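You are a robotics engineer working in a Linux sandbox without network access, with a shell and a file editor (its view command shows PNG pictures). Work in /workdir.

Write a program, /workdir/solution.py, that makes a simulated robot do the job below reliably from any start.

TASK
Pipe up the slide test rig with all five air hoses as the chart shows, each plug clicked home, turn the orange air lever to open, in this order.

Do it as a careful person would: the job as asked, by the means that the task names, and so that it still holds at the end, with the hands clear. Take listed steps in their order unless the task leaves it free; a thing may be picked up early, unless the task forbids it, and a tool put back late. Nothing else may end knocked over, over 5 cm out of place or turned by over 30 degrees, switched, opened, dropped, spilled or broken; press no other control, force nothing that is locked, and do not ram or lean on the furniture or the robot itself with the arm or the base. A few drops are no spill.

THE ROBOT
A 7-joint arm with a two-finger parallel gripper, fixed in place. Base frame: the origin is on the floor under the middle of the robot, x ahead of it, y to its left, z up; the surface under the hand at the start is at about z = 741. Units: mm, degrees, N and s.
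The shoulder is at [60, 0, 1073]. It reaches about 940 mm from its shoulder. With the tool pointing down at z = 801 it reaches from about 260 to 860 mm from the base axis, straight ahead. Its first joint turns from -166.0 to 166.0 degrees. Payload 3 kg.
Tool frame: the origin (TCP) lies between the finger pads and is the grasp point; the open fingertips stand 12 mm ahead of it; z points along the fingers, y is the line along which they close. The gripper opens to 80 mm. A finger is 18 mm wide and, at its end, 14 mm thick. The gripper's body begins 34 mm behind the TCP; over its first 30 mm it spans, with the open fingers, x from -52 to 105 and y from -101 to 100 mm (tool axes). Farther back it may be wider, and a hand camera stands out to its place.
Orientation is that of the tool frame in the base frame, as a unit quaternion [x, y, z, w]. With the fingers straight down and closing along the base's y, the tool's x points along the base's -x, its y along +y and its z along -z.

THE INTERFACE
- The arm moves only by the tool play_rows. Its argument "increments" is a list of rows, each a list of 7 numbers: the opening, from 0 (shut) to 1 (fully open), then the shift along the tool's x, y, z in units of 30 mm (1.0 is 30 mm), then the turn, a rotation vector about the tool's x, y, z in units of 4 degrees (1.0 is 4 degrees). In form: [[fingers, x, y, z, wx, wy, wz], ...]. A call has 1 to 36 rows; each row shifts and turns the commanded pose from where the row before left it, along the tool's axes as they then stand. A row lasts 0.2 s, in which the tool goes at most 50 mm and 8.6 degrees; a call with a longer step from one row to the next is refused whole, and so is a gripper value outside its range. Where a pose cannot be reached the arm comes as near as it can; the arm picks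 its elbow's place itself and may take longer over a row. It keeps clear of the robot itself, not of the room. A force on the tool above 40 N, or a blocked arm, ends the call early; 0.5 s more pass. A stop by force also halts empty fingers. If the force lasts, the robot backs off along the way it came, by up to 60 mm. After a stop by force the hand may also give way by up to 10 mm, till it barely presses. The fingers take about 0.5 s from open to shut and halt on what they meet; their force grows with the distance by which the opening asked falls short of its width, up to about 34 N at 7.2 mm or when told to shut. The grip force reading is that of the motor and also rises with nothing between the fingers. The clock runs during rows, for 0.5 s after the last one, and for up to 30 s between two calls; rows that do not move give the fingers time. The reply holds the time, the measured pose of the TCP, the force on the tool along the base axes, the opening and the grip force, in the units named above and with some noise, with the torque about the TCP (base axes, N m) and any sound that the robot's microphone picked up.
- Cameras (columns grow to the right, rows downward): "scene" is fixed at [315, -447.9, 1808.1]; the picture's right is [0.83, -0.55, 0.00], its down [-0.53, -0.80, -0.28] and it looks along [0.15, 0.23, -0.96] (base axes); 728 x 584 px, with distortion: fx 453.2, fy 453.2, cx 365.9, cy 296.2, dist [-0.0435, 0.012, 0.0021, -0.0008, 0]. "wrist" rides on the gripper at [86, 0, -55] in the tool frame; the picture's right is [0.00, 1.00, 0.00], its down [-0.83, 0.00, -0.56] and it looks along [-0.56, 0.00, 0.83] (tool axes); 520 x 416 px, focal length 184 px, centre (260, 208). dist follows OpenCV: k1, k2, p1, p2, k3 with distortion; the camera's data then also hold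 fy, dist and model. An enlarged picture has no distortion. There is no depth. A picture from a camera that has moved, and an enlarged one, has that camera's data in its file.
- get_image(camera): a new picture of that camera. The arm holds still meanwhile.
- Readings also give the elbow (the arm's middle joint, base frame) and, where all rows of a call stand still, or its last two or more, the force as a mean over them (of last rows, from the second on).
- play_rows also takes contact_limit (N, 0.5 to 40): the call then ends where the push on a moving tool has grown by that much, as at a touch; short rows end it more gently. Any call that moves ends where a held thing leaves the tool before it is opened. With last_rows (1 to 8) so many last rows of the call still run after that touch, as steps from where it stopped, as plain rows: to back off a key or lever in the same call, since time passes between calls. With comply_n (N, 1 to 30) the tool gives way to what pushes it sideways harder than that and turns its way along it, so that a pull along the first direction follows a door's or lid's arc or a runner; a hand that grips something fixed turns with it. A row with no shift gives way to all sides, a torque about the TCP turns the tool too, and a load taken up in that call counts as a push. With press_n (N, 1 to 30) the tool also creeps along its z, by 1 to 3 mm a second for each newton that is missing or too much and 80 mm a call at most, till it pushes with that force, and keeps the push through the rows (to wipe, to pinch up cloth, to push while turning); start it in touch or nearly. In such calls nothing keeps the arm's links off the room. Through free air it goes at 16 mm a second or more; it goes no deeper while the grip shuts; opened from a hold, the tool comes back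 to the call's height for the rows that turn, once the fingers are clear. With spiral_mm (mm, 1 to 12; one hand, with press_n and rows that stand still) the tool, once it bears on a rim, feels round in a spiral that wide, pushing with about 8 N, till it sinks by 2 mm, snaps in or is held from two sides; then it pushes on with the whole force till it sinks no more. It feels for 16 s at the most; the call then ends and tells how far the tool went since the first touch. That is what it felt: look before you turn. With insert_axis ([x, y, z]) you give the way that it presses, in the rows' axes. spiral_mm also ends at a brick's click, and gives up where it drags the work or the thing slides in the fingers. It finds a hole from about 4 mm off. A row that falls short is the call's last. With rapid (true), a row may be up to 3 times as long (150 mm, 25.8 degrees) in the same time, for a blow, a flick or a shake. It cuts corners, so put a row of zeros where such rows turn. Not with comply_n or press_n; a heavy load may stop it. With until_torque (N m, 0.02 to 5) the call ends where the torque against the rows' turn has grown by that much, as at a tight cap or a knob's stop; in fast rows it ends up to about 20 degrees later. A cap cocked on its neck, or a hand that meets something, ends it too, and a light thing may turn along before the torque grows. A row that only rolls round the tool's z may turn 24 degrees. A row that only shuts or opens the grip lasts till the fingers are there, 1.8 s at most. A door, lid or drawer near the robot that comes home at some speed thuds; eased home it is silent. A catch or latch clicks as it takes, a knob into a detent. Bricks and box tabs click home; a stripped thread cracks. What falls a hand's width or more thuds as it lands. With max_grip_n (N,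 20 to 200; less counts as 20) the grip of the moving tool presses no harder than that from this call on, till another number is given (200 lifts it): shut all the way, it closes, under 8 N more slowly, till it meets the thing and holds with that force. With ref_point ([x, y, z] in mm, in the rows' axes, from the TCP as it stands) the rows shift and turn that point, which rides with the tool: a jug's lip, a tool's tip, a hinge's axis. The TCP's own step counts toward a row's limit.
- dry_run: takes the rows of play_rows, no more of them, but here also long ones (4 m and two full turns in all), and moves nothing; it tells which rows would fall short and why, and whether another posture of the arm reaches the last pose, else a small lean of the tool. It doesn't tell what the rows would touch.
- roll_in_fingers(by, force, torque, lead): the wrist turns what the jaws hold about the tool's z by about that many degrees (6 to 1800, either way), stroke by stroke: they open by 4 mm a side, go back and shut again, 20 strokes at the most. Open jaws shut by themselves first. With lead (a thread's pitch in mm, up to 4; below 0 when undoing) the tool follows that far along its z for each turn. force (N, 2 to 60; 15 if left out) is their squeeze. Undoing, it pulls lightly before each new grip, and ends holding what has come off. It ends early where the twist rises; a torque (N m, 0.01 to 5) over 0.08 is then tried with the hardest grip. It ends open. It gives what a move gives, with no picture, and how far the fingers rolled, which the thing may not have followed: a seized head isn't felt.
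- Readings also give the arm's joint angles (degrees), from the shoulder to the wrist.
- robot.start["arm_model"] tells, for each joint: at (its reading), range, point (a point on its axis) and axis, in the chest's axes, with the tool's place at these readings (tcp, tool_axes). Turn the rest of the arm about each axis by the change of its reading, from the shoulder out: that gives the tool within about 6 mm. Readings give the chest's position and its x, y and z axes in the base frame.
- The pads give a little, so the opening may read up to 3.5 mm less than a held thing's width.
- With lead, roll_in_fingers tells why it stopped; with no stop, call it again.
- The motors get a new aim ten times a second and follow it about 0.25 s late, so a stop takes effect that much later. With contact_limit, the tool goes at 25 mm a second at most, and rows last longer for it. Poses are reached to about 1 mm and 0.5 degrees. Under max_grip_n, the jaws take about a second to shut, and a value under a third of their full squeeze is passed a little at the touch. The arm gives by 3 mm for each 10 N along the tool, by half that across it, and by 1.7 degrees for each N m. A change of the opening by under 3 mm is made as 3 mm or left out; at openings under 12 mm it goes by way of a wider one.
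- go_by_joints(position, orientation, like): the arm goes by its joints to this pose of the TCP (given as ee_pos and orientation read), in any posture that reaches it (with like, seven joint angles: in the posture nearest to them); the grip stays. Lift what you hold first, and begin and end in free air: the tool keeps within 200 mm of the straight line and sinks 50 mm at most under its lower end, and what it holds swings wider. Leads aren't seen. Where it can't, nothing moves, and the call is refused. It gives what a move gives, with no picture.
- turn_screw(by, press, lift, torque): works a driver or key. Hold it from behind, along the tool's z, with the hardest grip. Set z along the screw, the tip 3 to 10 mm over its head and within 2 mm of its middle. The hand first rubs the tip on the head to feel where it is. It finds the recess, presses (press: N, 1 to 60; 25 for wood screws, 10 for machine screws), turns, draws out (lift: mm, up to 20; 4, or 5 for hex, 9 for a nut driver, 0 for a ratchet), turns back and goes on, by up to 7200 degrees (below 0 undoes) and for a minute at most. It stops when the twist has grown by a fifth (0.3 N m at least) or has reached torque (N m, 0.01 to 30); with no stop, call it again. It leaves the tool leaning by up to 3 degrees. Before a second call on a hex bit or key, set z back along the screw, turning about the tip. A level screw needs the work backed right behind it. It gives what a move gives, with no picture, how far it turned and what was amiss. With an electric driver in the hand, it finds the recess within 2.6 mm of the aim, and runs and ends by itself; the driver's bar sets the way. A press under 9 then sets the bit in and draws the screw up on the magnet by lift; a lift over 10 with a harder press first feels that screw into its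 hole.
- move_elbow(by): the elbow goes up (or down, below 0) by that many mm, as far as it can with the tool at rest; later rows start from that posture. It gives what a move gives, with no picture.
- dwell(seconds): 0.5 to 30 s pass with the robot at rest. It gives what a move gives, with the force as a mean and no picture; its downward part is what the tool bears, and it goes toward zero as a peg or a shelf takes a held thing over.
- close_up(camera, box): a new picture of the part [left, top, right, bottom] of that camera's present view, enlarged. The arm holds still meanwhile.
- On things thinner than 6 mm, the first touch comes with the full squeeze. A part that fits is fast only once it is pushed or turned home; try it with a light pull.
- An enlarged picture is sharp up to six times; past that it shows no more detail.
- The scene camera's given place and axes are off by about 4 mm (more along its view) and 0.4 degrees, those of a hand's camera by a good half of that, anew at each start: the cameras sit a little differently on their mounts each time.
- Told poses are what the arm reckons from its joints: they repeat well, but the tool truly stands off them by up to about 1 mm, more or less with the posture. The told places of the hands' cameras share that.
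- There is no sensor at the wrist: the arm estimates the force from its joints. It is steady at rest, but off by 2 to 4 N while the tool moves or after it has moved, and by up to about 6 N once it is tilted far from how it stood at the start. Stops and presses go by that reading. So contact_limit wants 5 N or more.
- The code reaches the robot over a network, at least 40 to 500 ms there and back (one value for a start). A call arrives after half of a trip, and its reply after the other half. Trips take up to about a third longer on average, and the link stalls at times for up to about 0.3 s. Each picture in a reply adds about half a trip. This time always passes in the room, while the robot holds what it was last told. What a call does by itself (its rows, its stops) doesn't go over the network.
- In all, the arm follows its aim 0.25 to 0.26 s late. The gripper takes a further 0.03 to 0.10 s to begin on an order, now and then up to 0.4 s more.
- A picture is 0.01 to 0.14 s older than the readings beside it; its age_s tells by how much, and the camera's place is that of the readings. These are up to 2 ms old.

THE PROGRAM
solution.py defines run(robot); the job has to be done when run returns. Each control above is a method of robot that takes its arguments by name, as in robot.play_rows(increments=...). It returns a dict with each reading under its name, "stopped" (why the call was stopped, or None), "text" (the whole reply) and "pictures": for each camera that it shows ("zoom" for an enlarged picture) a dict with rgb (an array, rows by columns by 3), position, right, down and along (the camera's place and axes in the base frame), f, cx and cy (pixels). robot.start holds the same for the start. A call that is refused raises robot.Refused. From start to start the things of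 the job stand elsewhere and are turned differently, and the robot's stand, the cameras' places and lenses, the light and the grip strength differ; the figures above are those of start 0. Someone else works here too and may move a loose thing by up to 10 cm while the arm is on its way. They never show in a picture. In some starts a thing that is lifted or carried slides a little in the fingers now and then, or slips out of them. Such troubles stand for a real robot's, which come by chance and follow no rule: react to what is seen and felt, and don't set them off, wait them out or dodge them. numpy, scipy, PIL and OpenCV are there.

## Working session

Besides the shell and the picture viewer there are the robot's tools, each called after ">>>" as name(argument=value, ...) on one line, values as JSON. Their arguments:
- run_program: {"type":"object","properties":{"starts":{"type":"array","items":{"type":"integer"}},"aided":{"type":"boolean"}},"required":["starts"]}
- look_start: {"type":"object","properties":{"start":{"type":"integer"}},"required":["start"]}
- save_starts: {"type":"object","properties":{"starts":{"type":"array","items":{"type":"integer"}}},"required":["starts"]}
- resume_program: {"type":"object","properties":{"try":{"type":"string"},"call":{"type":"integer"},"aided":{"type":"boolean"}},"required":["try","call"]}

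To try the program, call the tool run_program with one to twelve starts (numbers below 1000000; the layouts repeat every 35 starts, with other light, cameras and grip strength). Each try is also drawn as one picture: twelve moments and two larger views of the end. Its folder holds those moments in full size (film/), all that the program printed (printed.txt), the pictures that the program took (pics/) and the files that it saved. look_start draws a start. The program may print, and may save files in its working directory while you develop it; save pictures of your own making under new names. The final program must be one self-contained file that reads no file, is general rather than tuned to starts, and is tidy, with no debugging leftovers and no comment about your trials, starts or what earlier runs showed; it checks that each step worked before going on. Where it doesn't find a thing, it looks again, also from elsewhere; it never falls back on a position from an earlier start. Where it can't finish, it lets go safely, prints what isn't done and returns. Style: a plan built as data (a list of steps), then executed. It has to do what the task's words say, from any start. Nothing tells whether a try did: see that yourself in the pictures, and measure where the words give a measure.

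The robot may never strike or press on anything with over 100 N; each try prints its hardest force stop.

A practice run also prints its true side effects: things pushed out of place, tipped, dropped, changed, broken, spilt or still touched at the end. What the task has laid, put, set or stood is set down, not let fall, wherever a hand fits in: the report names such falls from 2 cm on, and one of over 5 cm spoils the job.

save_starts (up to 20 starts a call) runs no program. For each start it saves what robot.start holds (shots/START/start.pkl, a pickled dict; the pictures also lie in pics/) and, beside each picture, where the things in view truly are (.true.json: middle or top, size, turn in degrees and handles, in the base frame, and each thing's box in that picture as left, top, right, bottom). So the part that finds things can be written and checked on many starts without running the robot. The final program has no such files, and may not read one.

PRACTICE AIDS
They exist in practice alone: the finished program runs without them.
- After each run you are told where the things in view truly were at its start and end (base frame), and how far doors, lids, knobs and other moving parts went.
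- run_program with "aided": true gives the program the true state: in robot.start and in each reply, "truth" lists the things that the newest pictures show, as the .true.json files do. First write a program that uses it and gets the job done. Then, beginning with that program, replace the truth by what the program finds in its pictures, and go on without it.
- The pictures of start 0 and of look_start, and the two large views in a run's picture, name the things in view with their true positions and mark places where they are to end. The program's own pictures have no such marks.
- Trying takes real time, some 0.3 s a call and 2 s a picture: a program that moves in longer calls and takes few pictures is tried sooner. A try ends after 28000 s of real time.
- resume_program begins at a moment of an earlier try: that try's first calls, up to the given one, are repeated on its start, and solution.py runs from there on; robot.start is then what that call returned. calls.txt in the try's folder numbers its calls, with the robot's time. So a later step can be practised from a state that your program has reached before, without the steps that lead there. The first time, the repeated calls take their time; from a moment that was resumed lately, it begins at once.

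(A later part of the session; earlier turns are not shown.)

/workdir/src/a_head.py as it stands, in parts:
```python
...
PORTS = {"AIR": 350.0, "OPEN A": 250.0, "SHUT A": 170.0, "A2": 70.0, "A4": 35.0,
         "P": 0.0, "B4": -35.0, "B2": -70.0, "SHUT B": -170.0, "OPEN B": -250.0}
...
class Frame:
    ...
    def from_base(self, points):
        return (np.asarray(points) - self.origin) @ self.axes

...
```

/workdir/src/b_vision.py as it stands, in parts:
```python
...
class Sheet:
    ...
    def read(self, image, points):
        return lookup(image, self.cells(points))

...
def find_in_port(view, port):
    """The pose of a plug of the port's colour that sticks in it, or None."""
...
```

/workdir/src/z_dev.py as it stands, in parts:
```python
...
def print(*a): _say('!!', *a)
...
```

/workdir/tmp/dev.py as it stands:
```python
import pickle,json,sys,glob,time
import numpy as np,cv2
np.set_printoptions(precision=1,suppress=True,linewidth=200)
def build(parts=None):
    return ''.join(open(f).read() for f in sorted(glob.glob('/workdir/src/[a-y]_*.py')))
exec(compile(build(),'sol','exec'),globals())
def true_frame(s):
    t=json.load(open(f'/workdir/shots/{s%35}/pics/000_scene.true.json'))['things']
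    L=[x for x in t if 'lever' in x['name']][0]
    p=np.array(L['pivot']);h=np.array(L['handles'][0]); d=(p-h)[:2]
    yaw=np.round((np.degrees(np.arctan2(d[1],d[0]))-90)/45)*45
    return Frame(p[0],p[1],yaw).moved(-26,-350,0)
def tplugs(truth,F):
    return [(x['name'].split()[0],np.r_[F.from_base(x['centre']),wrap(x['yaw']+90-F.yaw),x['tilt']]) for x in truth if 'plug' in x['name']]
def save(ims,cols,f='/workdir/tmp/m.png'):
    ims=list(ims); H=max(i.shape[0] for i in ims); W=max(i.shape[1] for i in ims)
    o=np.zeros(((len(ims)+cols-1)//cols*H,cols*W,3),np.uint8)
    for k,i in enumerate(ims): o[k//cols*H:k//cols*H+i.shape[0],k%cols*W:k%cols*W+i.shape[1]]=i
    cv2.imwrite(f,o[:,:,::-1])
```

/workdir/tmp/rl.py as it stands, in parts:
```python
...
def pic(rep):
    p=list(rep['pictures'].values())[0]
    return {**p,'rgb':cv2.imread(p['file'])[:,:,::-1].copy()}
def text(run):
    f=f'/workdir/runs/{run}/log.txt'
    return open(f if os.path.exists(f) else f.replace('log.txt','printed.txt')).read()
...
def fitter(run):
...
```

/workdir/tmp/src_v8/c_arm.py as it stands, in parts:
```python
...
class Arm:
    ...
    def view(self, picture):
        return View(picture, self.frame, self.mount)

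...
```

View /workdir/tmp/m.png

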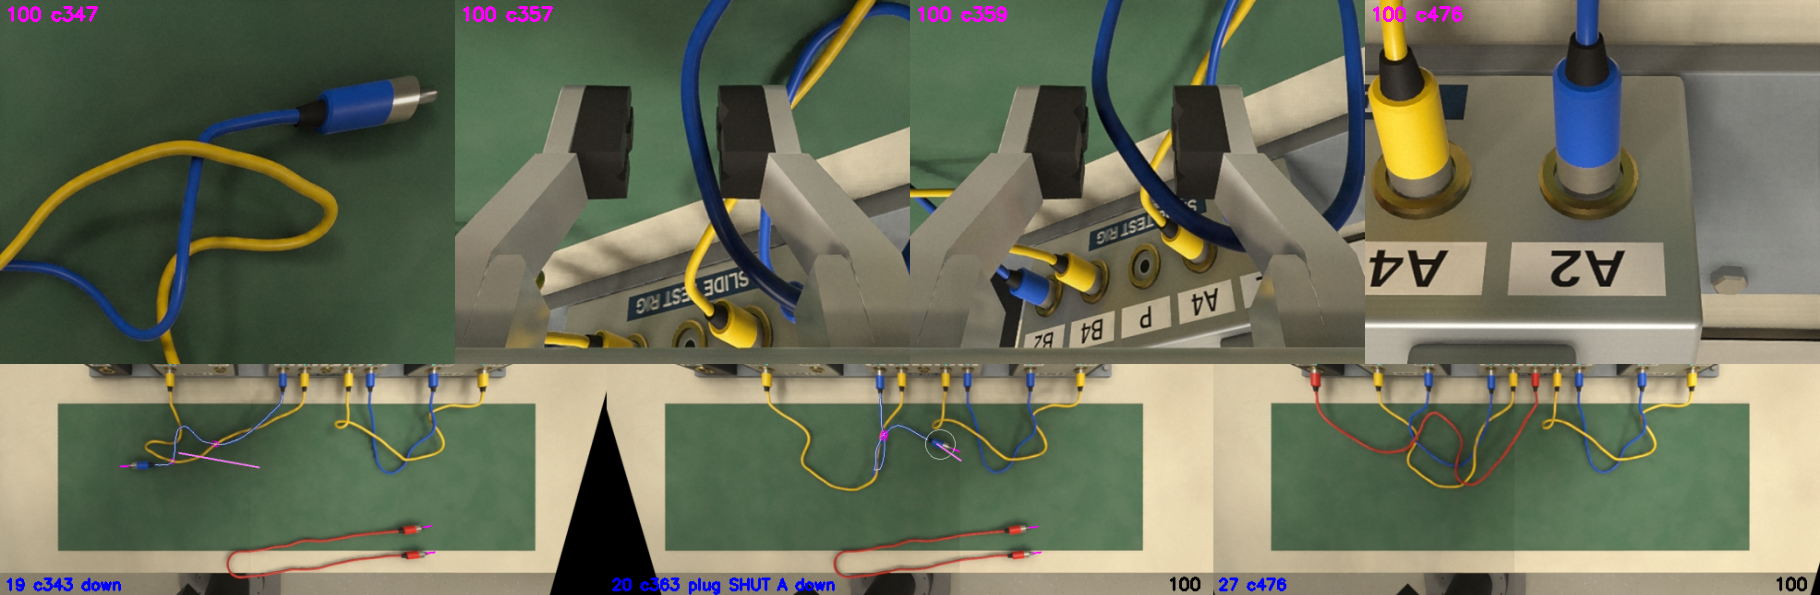

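```bash
cd /workdir && cat > tmp/sh.py <<'E'
exec(open('/workdir/tmp/rl.py').read())
np.set_printoptions(precision=1,suppress=True,linewidth=200)
for d in sorted(glob.glob('/workdir/runs/0[34]*_start*/log.txt')):
    run=d.split('/')[-2]; T=text(run)
    ms=re.findall(r'c(\d+)\]\s+still home\? (.*) (\d+) (True|False)',T)
    if not ms or 'frame [' not in T: continue
    f,_,log=fitter(run)
    for c,port,pop,res in ms:
        r=log[int(c)-1][2]; v=f.arm.view(pic(r)); p=find_in_port(v,port)
        tr=[f.arm.frame.from_base(t['centre']) for t in r.get('truth') or [] if 'plug' in t['name']]
        tr=[q for q in tr if abs(q[1]-PORTS[port])<4 and q[0]>-30 and q[2]>770]
        print(run,c,port,pop,res,None if p is None else p[0].round(1),tr and tr[0][0].round(1))
E
python3 tmp/sh.py; sed -n 1,60p tmp/hk5.py
```

```text
032_start18 197 SHUT B 1 False None []
032_start29 363 A4 1 False None []
033_start19 363 SHUT A 1 False None []
039_start55 287 OPEN B 0 True -12.7 -13.4
039_start59 95 OPEN B 1 False None []
039_start59 357 A4 1 False None []
040_start65 113 B4 1 False None []
040_start65 803 AIR 1 False None []
040_start69 346 OPEN B 1 False None []
040_start94 223 OPEN B 1 False None []
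040_start94 392 OPEN B 1 False None []
040_start94 425 B4 1 False None []
040_start94 727 OPEN A 1 False None []
040_start94 835 P 2 False None []
040_start94 837 AIR 2 False None []
044_start100 126 B4 1 False None []
044_start100 476 A2 0 True -17.0 -17.0
044_start131 37 OPEN B 1 False None []
044_start132 292 OPEN B 2 False None []
044_start132 294 B2 2 False None []
import pickle,numpy as np
from scipy import ndimage
def ext(s):
    lab,n=ndimage.label(ndimage.binary_dilation(s,iterations=1),np.ones((3,3)))
    return max([0]+[round(np.hypot(*np.ptp(np.argwhere((lab==k)&s),axis=0))) for k in range(1,n+1)])
for run,S in pickle.load(open('/workdir/tmp/hk.pkl','rb')):
    if S[1][0].sum()<5: continue
    print(run[1:3]+'_'+run[9:],S[-1][2],' '.join(f'{s.sum()}/{ext(s)}' for s,_,_ in S),'ov',*[int((b[0]&ndimage.binary_dilation(a[0],iterations=3)).sum()) for a,b in zip(S,S[1:])],end=' | ')
```

```bash
cd /workdir; wc -l src/*.py; cat src/e_job.py
```

```text
  126 src/a_head.py
  508 src/b_vision.py
  183 src/c_arm.py
  308 src/d_plan.py
  553 src/e_job.py
  113 src/z_dev.py
 1791 total
# --------------------------------------------------------------------- job

SURVEY_POSE = np.array([-91.0, 30.0, TABLE_Z + 366.0, 0.0, -22.0])
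TABLE_LOW, TABLE_HIGH = (-380, -500), (0, 560)
CLEAR_Z = RIG_TOP + 20.0
CARRY_Z = PORT_Z + 24.0
PORT_VIEWS = [((-170, 0, CLEAR_Z + 50, 0), VALVE_PORTS),
              ((-50, 0, CLEAR_Z, 35), VALVE_PORTS),
              ((-50, 0, CLEAR_Z, -35), VALVE_PORTS),
              ((-55, -190, CLEAR_Z, 0), ("SHUT B", "OPEN B")),
              ((-50, 270, CLEAR_Z, 0), ("SHUT A", "OPEN A", "AIR"))]
ATTEMPTS = {"find_rig": 4, "connect": 45, "check_hoses": 5, "open_lever": 6}


def changed(pose, **parts):
    """A copy of a tool pose with some of a, u, z, yaw and tilt replaced."""
    return np.array([parts.get(name, value) for name, value in zip(("a", "u", "z", "yaw", "tilt"), pose)], float)


class Fitter:
    """Carries out the steps of the plan.

    Each step takes the number of the attempt, makes one move, and gives True once it is seen to be done.
    """

    def __init__(self, robot):
        self.arm = Arm(robot)
        self.scene = None
        self.plugged = {}       # the poses of the plugs that stick in ports
        self.home = set()       # the ports in which a plug has clicked home
        self.joined = []        # the pairs of ports that are seen to be joined by one hose
        self.failed_at = []     # the places where a grasp came to nothing
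        self.unclear = set()    # the ports at which a held plug could not be made out
        self.way_back = []      # the poses that bring what is held back to where it lay
        self.troubles = 0       # the number of setbacks in a row
        self.moves = 0          # the number of moves begun since a plug last clicked home

    def perform(self, action, *details):
        for attempt in range(ATTEMPTS[action]):
            try:
                done = getattr(self, action)(attempt, *details)
                self.troubles = 0
                if done:
                    return True
            except Setback as setback:
                self.troubles += 1
                print(f"{action} {' '.join(details)}: {setback}")
            self.scene = None
            try:
                self.let_go()
            except Setback as setback:
                print(f"letting go: {setback}")
        return False

    # Finding the rig.

    def find_rig(self, attempt):
        arm = self.arm
        pictures = itertools.chain([] if attempt else arm.robot.start["pictures"].values(), self.look_around(attempt))
        frame = next(filter(None, (find_mat(View(picture, Frame())) for picture in pictures)), None)
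        if frame is None:
            raise Setback("the mat in front of the rig is not to be seen")
        arm.frame, arm.mount = frame, np.zeros(6)
        arm.swing(changed(SURVEY_POSE, u=SURVEY_POSE[1] + 25 * attempt, z=SURVEY_POSE[2] + 40))
        arm.frame = find_mat(View(arm.picture("wrist"), Frame())) or frame
        self.find_ports()
        return self.measure_ports()

    def look_around(self, attempt):
        arm = self.arm
        arm.frame = Frame()
        for azimuth in np.roll([0, -50, 50], attempt):
            arm.swing(np.r_[400 * unit(azimuth), TABLE_Z + 450, azimuth, -15])
            yield from (arm.picture(camera) for camera in ("wrist", "scene"))

    def look_at_ports(self, pose, ports):
        self.arm.travel(*self.rise(), pose, opening=80, rest=1)
        sides = [PORTS[port] + aside for port in ports for aside in (-45, 45)]
        return self.arm.look_at(lattice([0], sides, [PORT_Z - 25, PORT_Z + 25]))

    def find_ports(self):
        """Correct the rig's frame by the valve block's ports, from a safe distance."""
        shift = find_port_row(self.look_at_ports(np.array([-170, 0, CLEAR_Z + 50, 0, 14]), VALVE_PORTS))
        if shift is None:
            raise Setback("the valve block's ports are not to be seen")
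        self.arm.frame = self.arm.frame.moved(*shift, 0.0)

    def measure_ports(self):
        """Fit the rig's place and the hand camera's mount to the ports, seen from several sides."""
        arm = self.arm
        sightings = []
        for (a, u, z, yaw), ports in PORT_VIEWS:
            view = self.look_at_ports(np.array([a, u, z, yaw, 14]), ports)
            bores = {port: find_bore(view, port, 6) for port in ports}
            sightings += [(view.picture, port, view.project(bore)) for port, bore in bores.items() if bore is not None]
            if len(sightings) > 10:
                arm.frame, arm.mount, misfit = adjust(arm.frame, arm.mount, sightings)
        if len(sightings) < 14 or misfit > 2.0:
            raise Setback("the ports could not be measured")
        return True

    # Looking at the table.

    def rise(self):
        pose = self.arm.pose
        return [changed(pose, z=CLEAR_Z)] if pose[2] < CLEAR_Z - 2 else []

    def survey(self, aside=0.0, check=False):
        """Look over the whole table from so far to the side.

        A plug that has clicked may be hidden by a hose; it is doubted only if asked, or if one was heard to come out.
        """
        arm, pose = self.arm, changed(SURVEY_POSE, u=SURVEY_POSE[1] + aside)
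        arm.move(*self.rise(), pose, rest=1)
        if np.abs(arm.reading["joint angles"])[[2, 4]].max() > 40 or length(arm.pose - pose) > 5:
            arm.swing(pose)
        view = arm.look_wide()
        popped = arm.heard("pop")
        if popped or check:
            self.home = {port for port in sorted(self.home, key=PORTS.get)
                         if is_seen_home(view, port) or self.still_home(port, popped)}
        self.joined = [ports for ports in self.joined if ports <= self.home]
        poses = {port: seated_pose(port) if port in self.home else find_in_port(view, port) for port in PORTS}
        self.plugged = {port: pose for port, pose in poses.items()
                        if port in self.home or pose is not None and self.setbacks(pose[:2]) < 6}
        self.scene = Scene(view, TABLE_LOW, TABLE_HIGH, self.plugged)

    def still_home(self, port, popped):
        """Whether a port still holds its plug, by a look from near by."""
        view = self.look_at_ports(np.array([-55, np.clip(PORTS[port], -200, 300), CLEAR_Z, 0, 14]), [port])
        return is_seen_home(view, port) or not popped and find_bore(view, port, 3) is None

    def look_down(self, place, yaw):
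        """Look straight down on a place from near by, so that heights do not mislead."""
        arm = self.arm
        poses = [np.r_[place + 72 * unit(turn), TABLE_Z + 145, turn, -10] for turn in (yaw, yaw / 2, 0)]
        pose = next((pose for pose in poses if arm.posture(pose) is not None), np.r_[place, TABLE_Z + 145, 0, 0])
        arm.travel(pose, opening=40, rest=1)
        view = arm.look_at(at_height(place + 72 * unit(np.arange(0, 360, 30)), HOSE_Z))
        return Scene(view, np.round(place) - 90, np.minimum(np.round(place) + 90, [0, np.inf]), {})

    def setbacks(self, places):
        return sum(3.0 * (length(places - other) < 15) for other in self.failed_at)

    # Handling plugs and hoses.

    def take(self, options, feel=0.0):
        """Come straight down on the best of these grasps, feeling that much deeper for the mat, and shut the jaws."""
        arm = self.arm
        tried = []
        for grasp in feasible(arm, options, self.plugged):
            pose = grasp.pose
            if len(tried) < 6 and all(length(pose[3:] - other) > 1 for other in tried):
                tried.append(pose[3:])
                if arm.can_follow(changed(pose, z=CLEAR_Z), pose):
                    break
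        else:
            raise Setback("the hand cannot get there" if options else "there is no room for the jaws")
        arm.travel(changed(pose, z=CLEAR_Z), changed(pose, z=pose[2] + 45), changed(pose, z=pose[2] + 14),
                   pace=(48, 40, 16), opening=grasp.opening)
        self.lower(pose, feel)
        if arm.pose[2] > pose[2] + 6:
            raise Setback("a finger came down on something")
        if not arm.grip(0):
            arm.move(changed(arm.pose, z=arm.pose[2] + 0.7))
            arm.grip(0)
        self.way_back = []
        return grasp

    def lower(self, pose, feel=0.0):
        """Come down the last few millimetres to a pose, and ease off if something is touched."""
        arm = self.arm
        free = arm.move(changed(pose, z=pose[2] + 4), changed(pose, z=pose[2] - feel), pace=(5, 1.1), contact_limit=6)
        if feel or not free:
            arm.move(changed(arm.pose, z=arm.pose[2] + 0.7))

    def carry(self, *poses, **options):
        """Lift what is held, bring it far enough from the rig to turn it, and go through the poses."""
        start = self.arm.pose
        lifted = changed(start, z=CARRY_Z)
        turning = np.linspace(start[3], poses[0][3], 12)
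        for a in np.arange(start[0], start[0] - 130, -10):
            if all(hand_is_clear(changed(lifted, a=a, yaw=yaw), 14, ()) for yaw in turning):
                break
        backed = changed(lifted, a=a)
        share = min(30 / max(length(poses[0][:2] - backed[:2]), 1), 1)
        turned = changed(backed + share * (poses[0] - backed), yaw=poses[0][3])
        self.way_back = self.way_back or [turned, backed, lifted, changed(start, z=start[2] + 14)]
        self.arm.travel(lifted, backed, *[turned] * (self.arm.posture(turned) is not None), *poses, pace=30, **options)

    def set_down(self, pose, opening, run_up=0.0):
        """Carry what is held to a pose on the table, the last `run_up` mm forward, and let go of it."""
        self.carry(np.r_[pose[:2] - run_up * unit(pose[3]), CARRY_Z, pose[3:]], changed(pose, z=pose[2] + 14))
        self.lower(pose)
        self.arm.grip(opening)

    def find_strand(self, hose, node, yaw):
        """The grasps for one node of a hose, at the height at which two near views show it."""
        arm, place = self.arm, hose.path[node]
        heading = bearing(hose.path[node + 2] - hose.path[node - 2])
        scene = self.look_down(place, yaw)
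        above, pose = scene.sheet.view, arm.pose
        sides = [pose + np.r_[55 * unit(heading + turn), 0, 0, 0] for turn in (90, -90)]
        arm.travel(min(sides, key=lambda side: (arm.posture(side) is None, length(side[:2] - [-190, 100]))), rest=1)
        beside = arm.look_at(np.vstack([at_height(place + 50 * unit(np.arange(0, 360, 30)), z)
                                        for z in (HOSE_Z, HOSE_Z + 40)]))
        spot = locate(hose, node, self.scene.sheet.view, [above, beside])
        seen_at = above.cast(spot, HOSE_Z)
        options = hose_grasps(scene, hose.colour, *stretch_about(scene.sheet, hose.colour, seen_at, heading, 44))
        for option in options:
            option.pose[:3] += np.r_[spot[:2] - seen_at, max(spot[2] - HOSE_Z - 5, 0)]
        return options

    def pinch(self, hose, node, grasp):
        """Take a hose at one node of its path, much as planned, after a near look."""
        self.failed_at.append(grasp.pose[:2])
        limit = grasp.cost + 4 + 2 * self.troubles
        self.take([option for option in self.find_strand(hose, node, grasp.pose[3])
                   if abs(option.pose[3] - grasp.pose[3]) < 60 and option.cost < limit], feel=3.0)
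        if not 0.8 < self.arm.width < 4.2:
            raise Setback(f"the jaws are not cleanly on the {hose.colour} hose")

    def tug(self, hose, stuck):
        """Draw a hose along the table so that the plugs that are `stuck` can be taken."""
        plan = plan_tug(self.arm, self.scene, hose, stuck, self.plugged, self.setbacks)
        if plan is None:
            raise Setback(f"the {hose.colour} hose offers no hold")
        node, grasp, goal = plan
        self.pinch(hose, node, grasp)
        self.set_down(goal, 20)
        self.failed_at.pop()

    def haul_in(self, hose, end):
        """Lift a hose till the plug that hangs over the table's edge is back on the table."""
        arm = self.arm
        plan = plan_haul(arm, self.scene, hose, end, self.plugged, self.setbacks)
        if plan is None:
            raise Setback(f"the {hose.colour} hose offers no hold at the table's edge")
        node, grasp, top, goal = plan
        self.pinch(hose, node, grasp)
        self.way_back = [changed(arm.pose, z=arm.pose[2] + 14)]
        if not arm.move(top, pace=30):
            raise Setback(f"the {hose.colour} plug is caught at the table's edge")
        arm.travel(changed(goal, z=(top[2] + 2 * goal[2]) / 3), changed(goal, z=goal[2] + 14), pace=30)
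        self.lower(goal)
        arm.grip(20)
        self.failed_at.pop()

    def turn_round(self, hose, end, lag):
        """Turn the held plug as far toward its port as the wrist allows, and lay it down."""
        headings = np.arange(YAW_RANGE[0], YAW_RANGE[1] + 1, 15) + lag
        headings = headings[np.argsort(np.abs(headings))[:6]]
        yaw, tilt = self.arm.aim[3:]
        round_the_bend = end.pose[:2] + 70 * unit((yaw + lag + headings[0]) / 2)
        spots = free_spots(self.scene, hose, end, end.pose[:2], round_the_bend, headings, self.setbacks)
        options = [Grasp(cost, np.array([a, u, touch_height(tilt) + 1.5, heading - lag, tilt]), 22)
                   for cost, a, u, heading in spots]
        spot = next(feasible(self.arm, options, self.plugged), None)
        if spot is None:
            raise Setback(f"there is no room to turn the {hose.colour} plug round")
        self.set_down(spot.pose, 22)

    def lay_ready(self, hose, end, hold, port):
        """Lay the held plug on a free spot near its port, to be taken anew."""
        old_tilt, tilt = np.clip(-hold.turn[1], 0, 20), best_tilt(port)
        start, near = self.arm.pose[:2], np.array([-90, PORTS[port]])
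        for _, a, u, heading in free_spots(self.scene, hose, end, start, near, np.arange(-45, 46, 15), self.setbacks):
            laid = hold.tool(np.r_[[a, u] + PLUG_HALF * unit(heading), PLUG_Z + 0.5], heading, old_tilt)
            laid[2] = max(laid[2], touch_height(old_tilt) + 1.0)
            anew = np.r_[[a, u] + HOLD_AT * unit(heading), touch_height(tilt), heading, tilt]
            if all(hand_is_clear(pose, 22, self.plugged) and self.arm.posture(pose) is not None
                   for pose in (laid, anew)):
                return self.set_down(laid, 22, run_up=50)
        raise Setback(f"there is no room to lay the {hose.colour} plug down")

    def plug_in(self, hose, end, grasp, port, winding, limit):
        """Take one plug, by a grasp that costs less than `limit`, and push it home in its port."""
        arm, colour = self.arm, hose.colour
        self.failed_at.append(end.pose[:2])
        scene = self.look_down(end.pose[:2], grasp.pose[3])
        mates = [] if end.seen else [mate for mate in hose.ends if mate.seen]
        near = [other for other in scene.ends[colour]
                if length(other.pose[:2] - end.pose[:2]) < (12 if end.seen else 45)
                and all(length(other.pose[:2] - mate.pose[:2]) > 12 for mate in mates)]
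        if not near:
            raise Setback(f"the {colour} plug is not where it was expected")
        plug = min(near, key=lambda other: length(other.pose[:2] - end.pose[:2]))
        stub = trace_hose(scene.sheet, colour, plug.point(-PLUG_HALF - 1)[:2], plug.pose[3] + 180, limit=40)[None][1]
        options = plug_grasps(scene, colour, plug, stub, port, winding)
        grasp = self.take([option for option in options if option.cost < limit])
        if not 9.5 < arm.width < 13:
            raise Setback(f"the jaws are not cleanly on the {colour} plug")
        if grasp.lag:
            self.turn_round(hose, end, grasp.lag)
        else:
            hold = Hold.as_planned(arm.pose)
            if hold.tilt_for(port) is not None:
                hold = self.insert(port, hold)
            if port not in self.home:
                self.lay_ready(hose, end, hold, port)
        self.failed_at.pop()

    def sight(self, port, hold):
        """How the plug sits in the jaws (None if that is not plain) and where the port's bore is, from one picture."""
        arm = self.arm
        plug = expected = hold.plug(arm.pose)
        view = arm.look_at(np.vstack([port_place(port) + lattice([0], [-9, 9], [-9, 9]),
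                                      expected[:3] + lattice([-28], [-10, 10], [-10, 8])]))
        for _ in range(2):
            plug, sharpness = fit_plug(view, PORT_COLOURS[port], plug, [3.5, 1, 2.5, 1.5, 6], held=True)
            if sharpness > 0.55 and abs(plug[4] - expected[4]) < 8 and length(plug[:3] - expected[:3]) < 5:
                break
        bore = find_bore(view, port, 3.5)
        return Hold(arm.pose, plug) if sharpness > 0.4 else None, port_place(port) if bore is None else bore

    def insert(self, port, hold):
        """Carry the held plug to the port and push till it clicks. Gives how it was last held.

        A plug that cannot be made out gets a new grip first; if its hose still hides it, it is pushed as it was taken.
        """
        arm = self.arm
        front = hold.tool([-38, PORTS[port], PORT_Z - 2], 0, hold.tilt_for(port))
        self.carry(changed(front, a=-110, z=CARRY_Z), front, rest=1)
        for _ in range(2):
            if arm.width < 9:
                raise Setback("the plug slipped out of the jaws")
            seen, bore = self.sight(port, hold)
            hold = seen or hold
            if seen is None and port not in self.unclear:
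                self.unclear.add(port)
                break
            if hold.tilt_for(port) is None:
                break
            home = hold.tool(bore + [SEATED_A + PLUG_HALF, 0, 0.7], 0, hold.tilt_for(port))
            if self.push(home):
                self.home.add(port)
                self.moves = 0
                break
            arm.travel(changed(home, a=home[0] - 20), front, pace=10, loaded=True, rest=1)
        return hold

    def push(self, home):
        """Push the held plug to the pose `home`, and past it till it clicks; then let go."""
        arm = self.arm
        arm.heard("snap")
        if not arm.move(changed(home, a=home[0] - 15), changed(home, a=home[0] - 5), pace=(10, 2.5)):
            return False
        if arm.pose[0] < home[0] - 8.3:
            return False
        for depth in (8.0, 11.0):
            arm.move(changed(home, a=home[0] + depth), pace=2.5, loaded=True)
            if arm.heard("snap"):
                arm.move(changed(arm.aim, a=arm.pose[0] - 1), pace=5, loaded=True)
                arm.grip(22)
                return True
            if arm.force[0] < -26 or arm.reading["stopped"]:
                break
        return False

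    def draw_out(self, port):
        """Take the plug that sticks in a port and draw it out. Gives how it is held."""
        arm, plug = self.arm, self.plugged[port]
        pose = np.array([plug[0] + HOLD_AT, PORTS[port], PORT_Z + 7, 0, best_tilt(port)])
        self.failed_at.append(plug[:2])
        arm.travel(changed(pose, a=-80, z=CLEAR_Z), changed(pose, z=CLEAR_Z), changed(pose, z=pose[2] + 25), opening=22)
        arm.move(pose, pace=5, contact_limit=6)
        arm.grip(0)
        self.way_back = []
        if not 9.5 < arm.width < 14:
            raise Setback(f"the jaws are not cleanly on the plug in {port}")
        self.failed_at.pop()
        self.home.discard(port)
        hold = Hold(arm.pose, plug)
        arm.travel(changed(arm.pose, a=-68), pace=8)
        self.way_back = [np.array([-125, PORTS[port], z, 0, pose[4]]) for z in (CARRY_Z, touch_height(pose[4]) + 15)]
        return hold

    def hooked_side(self):
        """Raise the hand, and give the side (1 or -1) of a finger that a hose comes up with, or else 0."""
        arm, reach = self.arm, round(self.arm.width / 2) + 24
        grid = mesh([FINGER_WIDTH / 2], np.arange(-reach, reach + 1), np.arange(-30, 9))[0]
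        span = 0.0
        for _ in range(2):
            arm.move(changed(arm.pose, z=arm.pose[2] + 34), pace=20)
            view = arm.look_at(arm.pose[:3] + grid.reshape(-1, 3) @ tool_axes(*arm.pose[3:]).T)
            strands = thick_strands(view, grid, arm.pose, arm.width)
            if strands.sum() < 5:
                return 0
            span = max(span, longest_span(strands))
        return 0 if span < 15.5 else 1 if grid[strands][:, 1].mean() > 0 else -1

    def shed(self, side):
        """Draw the open hand sideways, low over the table, so that a hose slides off the finger on that side."""
        arm, pose = self.arm, self.arm.pose
        sweep = 45 * side * unit(pose[3] + 90)
        middle = np.clip(pose[:2], [-265 + abs(sweep[0]), -300], [-130 - abs(sweep[0]), 400])
        start, end = (np.r_[place, touch_height(0) + 15, pose[3], 0] for place in (middle - sweep, middle + sweep))
        arm.move(changed(start, z=pose[2]), start, pace=15)
        arm.grip(70)
        arm.move(end, pace=8)

    def tip_hand(self):
        """Lean the hand to both sides over the mat, so that a hose that lies across its body slides off."""
        self.arm.move(*self.rise(), np.array([-190, 30, TABLE_Z + 150, 0, -10]))
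        self.arm.rock()
        self.arm.swing(SURVEY_POSE)

    def let_go(self):
        """Put down whatever is still held, back where it came from, and raise the hand with nothing on it."""
        arm = self.arm
        if arm.opening == 0:
            if arm.width > 0.8 and self.way_back:
                pose, above = arm.pose, self.way_back[-1]
                arm.move(changed(pose, a=min(pose[0], -110), z=CARRY_Z), *self.way_back, pace=20)
                self.lower(changed(above, z=above[2] - 13))
            arm.grip(min(max(arm.width + 10, 22), 80))
        for turn in (1, 1, -1, 1):
            side = self.hooked_side() if self.rise() else 0
            if not side:
                break
            print("A hose hangs on a finger; laying it off.")
            self.shed(side * turn)
        arm.move(*self.rise(), pace=25)

    # Connecting the hoses.

    def pick_hose(self, colour, ports):
        """The hose that is already in one of these ports, or else the loose one nearest to them."""
        hoses = [hose for hose in self.scene.hoses(colour, self.joined)
                 if all(end.port in (None, *ports) for end in hose.ends)]
        if not hoses:
            raise Setback(f"no {colour} hose is to be seen")
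        middle = np.mean([PORTS[port] for port in ports])
        return min(hoses, key=lambda hose: (all(end.port is None for end in hose.ends),
                                            abs(hose.path[:, 1].mean() - middle) + 100 * (not hose.whole)))

    def advance(self, colour, ports):
        """Do the one next thing that brings this hose nearer to its ports, less choosy with each vain move."""
        limit = GOOD_ENOUGH + 2.5 * min(self.moves, 5)
        self.moves += 1
        for port in ports:
            if port in self.plugged and port not in self.home:
                self.insert(port, self.draw_out(port))
                return
        hose = self.pick_hose(colour, ports)
        for end in hose.ends:
            if end.hangs:
                self.haul_in(hose, end)
                return
        options, stuck = [], []
        for end, port, winding in assign_ports(hose, ports):
            grasps = plug_grasps(self.scene, colour, end, hose.leaving(end)[:10], port, winding)
            grasp = next(feasible(self.arm, grasps, self.plugged), None)
            cost = np.inf if grasp is None else grasp.cost if end.seen else GOOD_ENOUGH - 1
            cost += self.setbacks(end.pose[:2]) + snag_cost(hose, hose.node(end), np.array([-110, PORTS[port]]))
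            if cost < limit:
                options.append((cost + 4.0 * hampers(hose, end, port), end, grasp, port, winding))
            if cost >= limit or not end.seen:
                stuck.append(end)
        if options:
            _, end, grasp, port, winding = min(options, key=lambda option: option[0])
            if not stuck or self.moves > 4 or stuck[0].pose[0] < -130 and not hampers(hose, end, port):
                self.plug_in(hose, end, grasp, port, winding, limit + 0.5)
                return
        self.tug(hose, stuck)

    def stray_end(self, colour, ports):
        """A plug in one of these ports whose hose is seen to run elsewhere than to the other, with that hose."""
        for hose in self.scene.hoses(colour, self.joined):
            inside = [end for end in hose.ends if end.port in ports]
            if hose.whole and len(inside) == 1:
                return hose, inside[0]
        return None

    def join(self, colour, ports):
        """Make one move toward joining two ports, or see that one and the same hose joins them."""
        if not self.home.issuperset(ports):
            self.advance(colour, ports)
            return False
        for aside in (110, -110, 0):
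            stray = self.stray_end(colour, ports)
            if stray is None:
                self.joined.append(set(ports))
                return True
            self.survey(aside)
        hose, end = stray
        self.lay_ready(hose, end, self.draw_out(end.port), end.port)
        return False

    def connect(self, attempt, *hose):
        """Put in one hose of the chart, and then put back any earlier one that has come out meanwhile."""
        if self.troubles % 6 == 3:
            self.tip_hand()
        if self.scene is None:
            self.survey((0, 0, 0, 0, 90, -90)[attempt % 6])
        return all(set(ports) in self.joined or self.join(colour, ports)
                   for colour, *ports in CHART[CHART.index(hose)::-1])

    def check_hoses(self, attempt):
        """Look at all the plugs once more, and put right whatever has come out again."""
        self.survey(check=True)
        if len(self.joined) == len(CHART):
            return True
        if not self.perform("connect", *CHART[-1]):
            raise Setback(f"not all the hoses are in their ports after check {attempt + 1}")
        return False

    # Opening the air.

    def lever_angle(self, aside):
        """How far the lever is turned from shut, as seen from above."""
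        arm = self.arm
        arm.move(*self.rise(), np.r_[LEVER_PIVOT + [-25, aside - 10], LEVER_Z + 95, 0, -10], opening=80, rest=1)
        view = arm.look_at(at_height(LEVER_PIVOT + 75 * unit(np.arange(0, 360, 30)), LEVER_Z))
        angles = np.arange(-20.0, 111)
        spokes = LEVER_PIVOT + np.arange(20, 52, 4)[:, None, None] * unit(-90 - angles)
        orange = view.sample("orange", at_height(spokes, LEVER_Z - 2)).mean(axis=0)
        if orange.max() < 0.6:
            raise Setback("the lever is not to be seen")
        return angles[orange > 0.85 * orange.max()].mean()

    def open_lever(self, attempt):
        """Take the lever by its end and swing it round to its stop."""
        arm = self.arm
        angle = self.lever_angle(-15 * (attempt // 2))
        if angle > 84:
            arm.move(SURVEY_POSE)
            return True
        arc = [np.r_[LEVER_PIVOT + LEVER_ARM * unit(-90 - turned), LEVER_Z, 90 - turned, 0]
               for turned in np.linspace(angle, 92, 16)]
        arm.travel(changed(arc[0], z=LEVER_Z + 60), changed(arc[0], z=LEVER_Z + 30), opening=32)
        arm.move(arc[0], pace=5, contact_limit=8)
        self.way_back = []
        arm.grip(0)
        arm.move(*arc[1:])
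        arm.grip(32)
        arm.move(changed(arm.pose, z=LEVER_Z + 60), pace=20)
        return False


PLAN = [("find_rig",),
        *[("connect", *hose) for hose in CHART],
        ("check_hoses",),
        ("open_lever",)]


def run(robot):
    fitter = Fitter(robot)
    for index, step in enumerate(PLAN):
        if not fitter.perform(*step):
            print("Not done:", "; ".join(" ".join(step) for step in PLAN[index:]))
            return
    print("All five hoses are plugged in and the air lever is open.")
```

```bash
cd /workdir; cat src/a_head.py; cat tmp/mk.sh; cat tmp/sn3.py; cat tmp/res.py; cat tmp/brief.sh
```

```text
"""Pipe up the slide test rig as its chart shows, then open the air lever.

The work is done in the rig's frame: the origin is under port P on the face of
the rig, the first axis (a) runs into the rig, the second (u) to the left along
it, and the third is the height. Lengths are in mm and angles in degrees.
A tool pose is (a, u, z, yaw, tilt); a plug's pose is (a, u, z, heading, pitch).
"""
import itertools
from dataclasses import dataclass

import cv2
import numpy as np
from scipy import ndimage, optimize
from scipy.spatial.transform import Rotation

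# The rig, the hoses and the bench.
TABLE_Z = 741.0
HOSE_Z = TABLE_Z + 3.0
PLUG_Z = TABLE_Z + 6.5
PORT_Z = TABLE_Z + 41.0
RIG_TOP = TABLE_Z + 108.0
PORTS = {"AIR": 350.0, "OPEN A": 250.0, "SHUT A": 170.0, "A2": 70.0, "A4": 35.0,
         "P": 0.0, "B4": -35.0, "B2": -70.0, "SHUT B": -170.0, "OPEN B": -250.0}
VALVE_PORTS = ("A2", "A4", "P", "B4", "B2")
CHART = [("yellow", "B4", "OPEN B"), ("yellow", "A4", "OPEN A"), ("blue", "B2", "SHUT B"),
         ("blue", "A2", "SHUT A"), ("red", "P", "AIR")]
PORT_COLOURS = {port: colour for colour, *ports in CHART for port in ports}
HOSE_LENGTH = {"blue": 315.0, "yellow": 455.0, "red": 625.0}
PLUG_HALF = 23.0
SEATED_A = -13.0
MAT_CENTRE = np.array([-175.0, 39.0])
MAT_HALF = np.array([128.0, 418.0])
TABLE_EDGE = -343.0
LEVER_PIVOT = np.array([26.0, 350.0])
LEVER_ARM = 46.0
LEVER_Z = TABLE_Z + 104.0

# The hand, in the tool's frame.
CAMERA_PLACE = np.array([86.0, 0.0, -55.0])
CAMERA_AXES = np.array([[0.0, 1.0, 0.0], [-0.83, 0.0, -0.56], [-0.56, 0.0, 0.83]])
FINGER_WIDTH = 18.0
FINGER_THICKNESS = 14.0


class Setback(Exception):
    """A step did not turn out as planned."""


# ---------------------------------------------------------------- geometry

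def unit(heading):
    angle = np.radians(heading)
    return np.stack([np.cos(angle), np.sin(angle)], axis=-1)


def bearing(vector):
    return np.degrees(np.arctan2(vector[..., 1], vector[..., 0]))


def wrap(angle):
    return (angle + 180.0) % 360.0 - 180.0


def length(vector):
    return np.linalg.norm(vector, axis=-1)


def at_height(points, z):
    points = np.asarray(points, float)
    return np.concatenate([points, np.broadcast_to(z, points.shape[:-1])[..., None]], axis=-1)


def mesh(*axes):
    return np.stack(np.meshgrid(*axes, indexing="ij"), axis=-1)


def lattice(*axes):
    return mesh(*axes).reshape(-1, len(axes)).astype(float)


def port_place(port):
    return np.array([0.0, PORTS[port], PORT_Z])


def tool_axes(yaw, tilt):
    """Fingers down, leaning forward by `tilt`, with the camera behind them."""
    return Rotation.from_euler("ZY", [yaw, -tilt], degrees=True).as_matrix() * [-1, 1, -1]


def plug_axis(pose):
    pitch = np.radians(pose[..., 4])
    return at_height(unit(pose[..., 3]) * np.cos(pitch)[..., None], np.sin(pitch))


def maximise(score, guess, spread, rounds=8, count=240):
    """Cross-entropy search; `score` rates an array of parameter rows."""
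    random = np.random.default_rng(0)
    mean, spread = np.array(guess, float), np.array(spread, float)
    cover = np.diag(spread ** 2)
    for _ in range(rounds):
        rows = random.multivariate_normal(mean, cover, count, method="eigh")
        best = rows[np.argsort(score(rows))[-count // 8:]]
        cover = 0.75 * (best - mean).T @ (best - mean) / len(best) + 0.25 * cover
        mean = best.mean(axis=0)
    return mean, float(score(mean[None])[0])


class Frame:
    """A level frame, placed and turned in the robot's base frame."""

    def __init__(self, x=0.0, y=0.0, yaw=0.0, z=0.0):
        self.origin = np.array([x, y, z], float)
        self.yaw = yaw
        self.axes = Rotation.from_euler("z", yaw, degrees=True).as_matrix()

    def to_base(self, points):
        return self.origin + np.asarray(points) @ self.axes.T

    def from_base(self, points):
        return (np.asarray(points) - self.origin) @ self.axes

    def moved(self, a, u, yaw, z=0.0):
        x, y, height = self.to_base([a, u, z])
        return Frame(x, y, self.yaw + yaw, height)


#!/bin/bash
cd /workdir
if [ "$1" = clean ]; then cat src/[a-y]_*.py > solution.py; else cat src/[a-z]_*.py > solution.py; fi
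python3 -c "import ast;ast.parse(open('solution.py').read())" && wc -l solution.py
def snippet(f):
    _ST['echo']=False
    f.survey(); f.home={p for p,q in f.plugged.items() if q[0]>-15.5}; f.joined=[set(ps) for _,*ps in CHART if set(ps)<=f.home]; f.scene=None
    for step in PLAN[1:STOP]:
        if not f.perform(*step): break
    for l in _TXT[:60]:
        if any(k in l for k in ('!!','TIP','heard','PLUG','TUG','HAUL','stopped')) and 'changed by' not in l: _print(l[:100])
STOP=2
# usage: res.py snippet.py run... ; builds a dev solution that resumes with the frames of those runs
exec(open('/workdir/tmp/rl.py').read())
known=[]
for run_ in sys.argv[2:]:
    start,log=load(run_); T=text(run_)
    m=re.search(r'frame \[(.*?)\] (\S+) mount \[(.*?)\]',T)
    w=start['pictures']['wrist']
    known.append(dict(frame=[*map(float,m[1].split()),float(m[2])],mount=[*map(float,m[3].split())],arm_model=start['arm_model'],chest=start['chest position'],wrist={k:w[k] for k in('f','cx','cy')},
        at={round(r['time'],1):(kw['increments'][-1][0]*80) for n,kw,r in log if n=='play_rows'},places=[r['ee_pos'] for n,kw,r in log if n=='play_rows']))
src=build()+open('/workdir/src/z_dev.py').read()+f'''
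_KNOWN={known!r}
def _run(robot):
    s=dict(robot.start); k=min(_KNOWN,key=lambda k:length(np.array(k['places'])-s['ee_pos']).min())
    s.update({{'arm_model':k['arm_model'],'chest position':k['chest'],'pictures':{{'wrist':{{**k['wrist'],'rgb':np.zeros((416,520,3))}}}}}}); robot.start=s
    f=Fitter(robot); x,y,z,yaw=k['frame']; f.arm.frame=Frame(x,y,yaw,z); f.arm.mount=np.array(k['mount']); f.arm.aim=f.arm.pose
    f.arm.opening=list(k['at'].values())[length(np.array(k['places'])-s['ee_pos']).argmin()] if s['grip_width']<14 else s['grip_width']
    _ST['echo']=True
    snippet(f)
'''+open(sys.argv[1]).read()
open('/workdir/solution.py','w').write(src)
#!/bin/bash
# compact view of a run's log
grep -v "sight\|push True\|swing\|frame\|hose not whole\|hose length" /workdir/runs/$1/log.txt | sed -E 's/ j \[.*//; s/ +/ /g; s/\[ /[/g; s/(A2|A4|B2|B4|P|AIR|SHUT [AB]|OPEN [AB])\(-1[1234]\),?//g; s/\.[0-9]?([] ])/\1/g; s/stopped in row//; s/the force on the tool//' | cut -c1-${2:-150}
```

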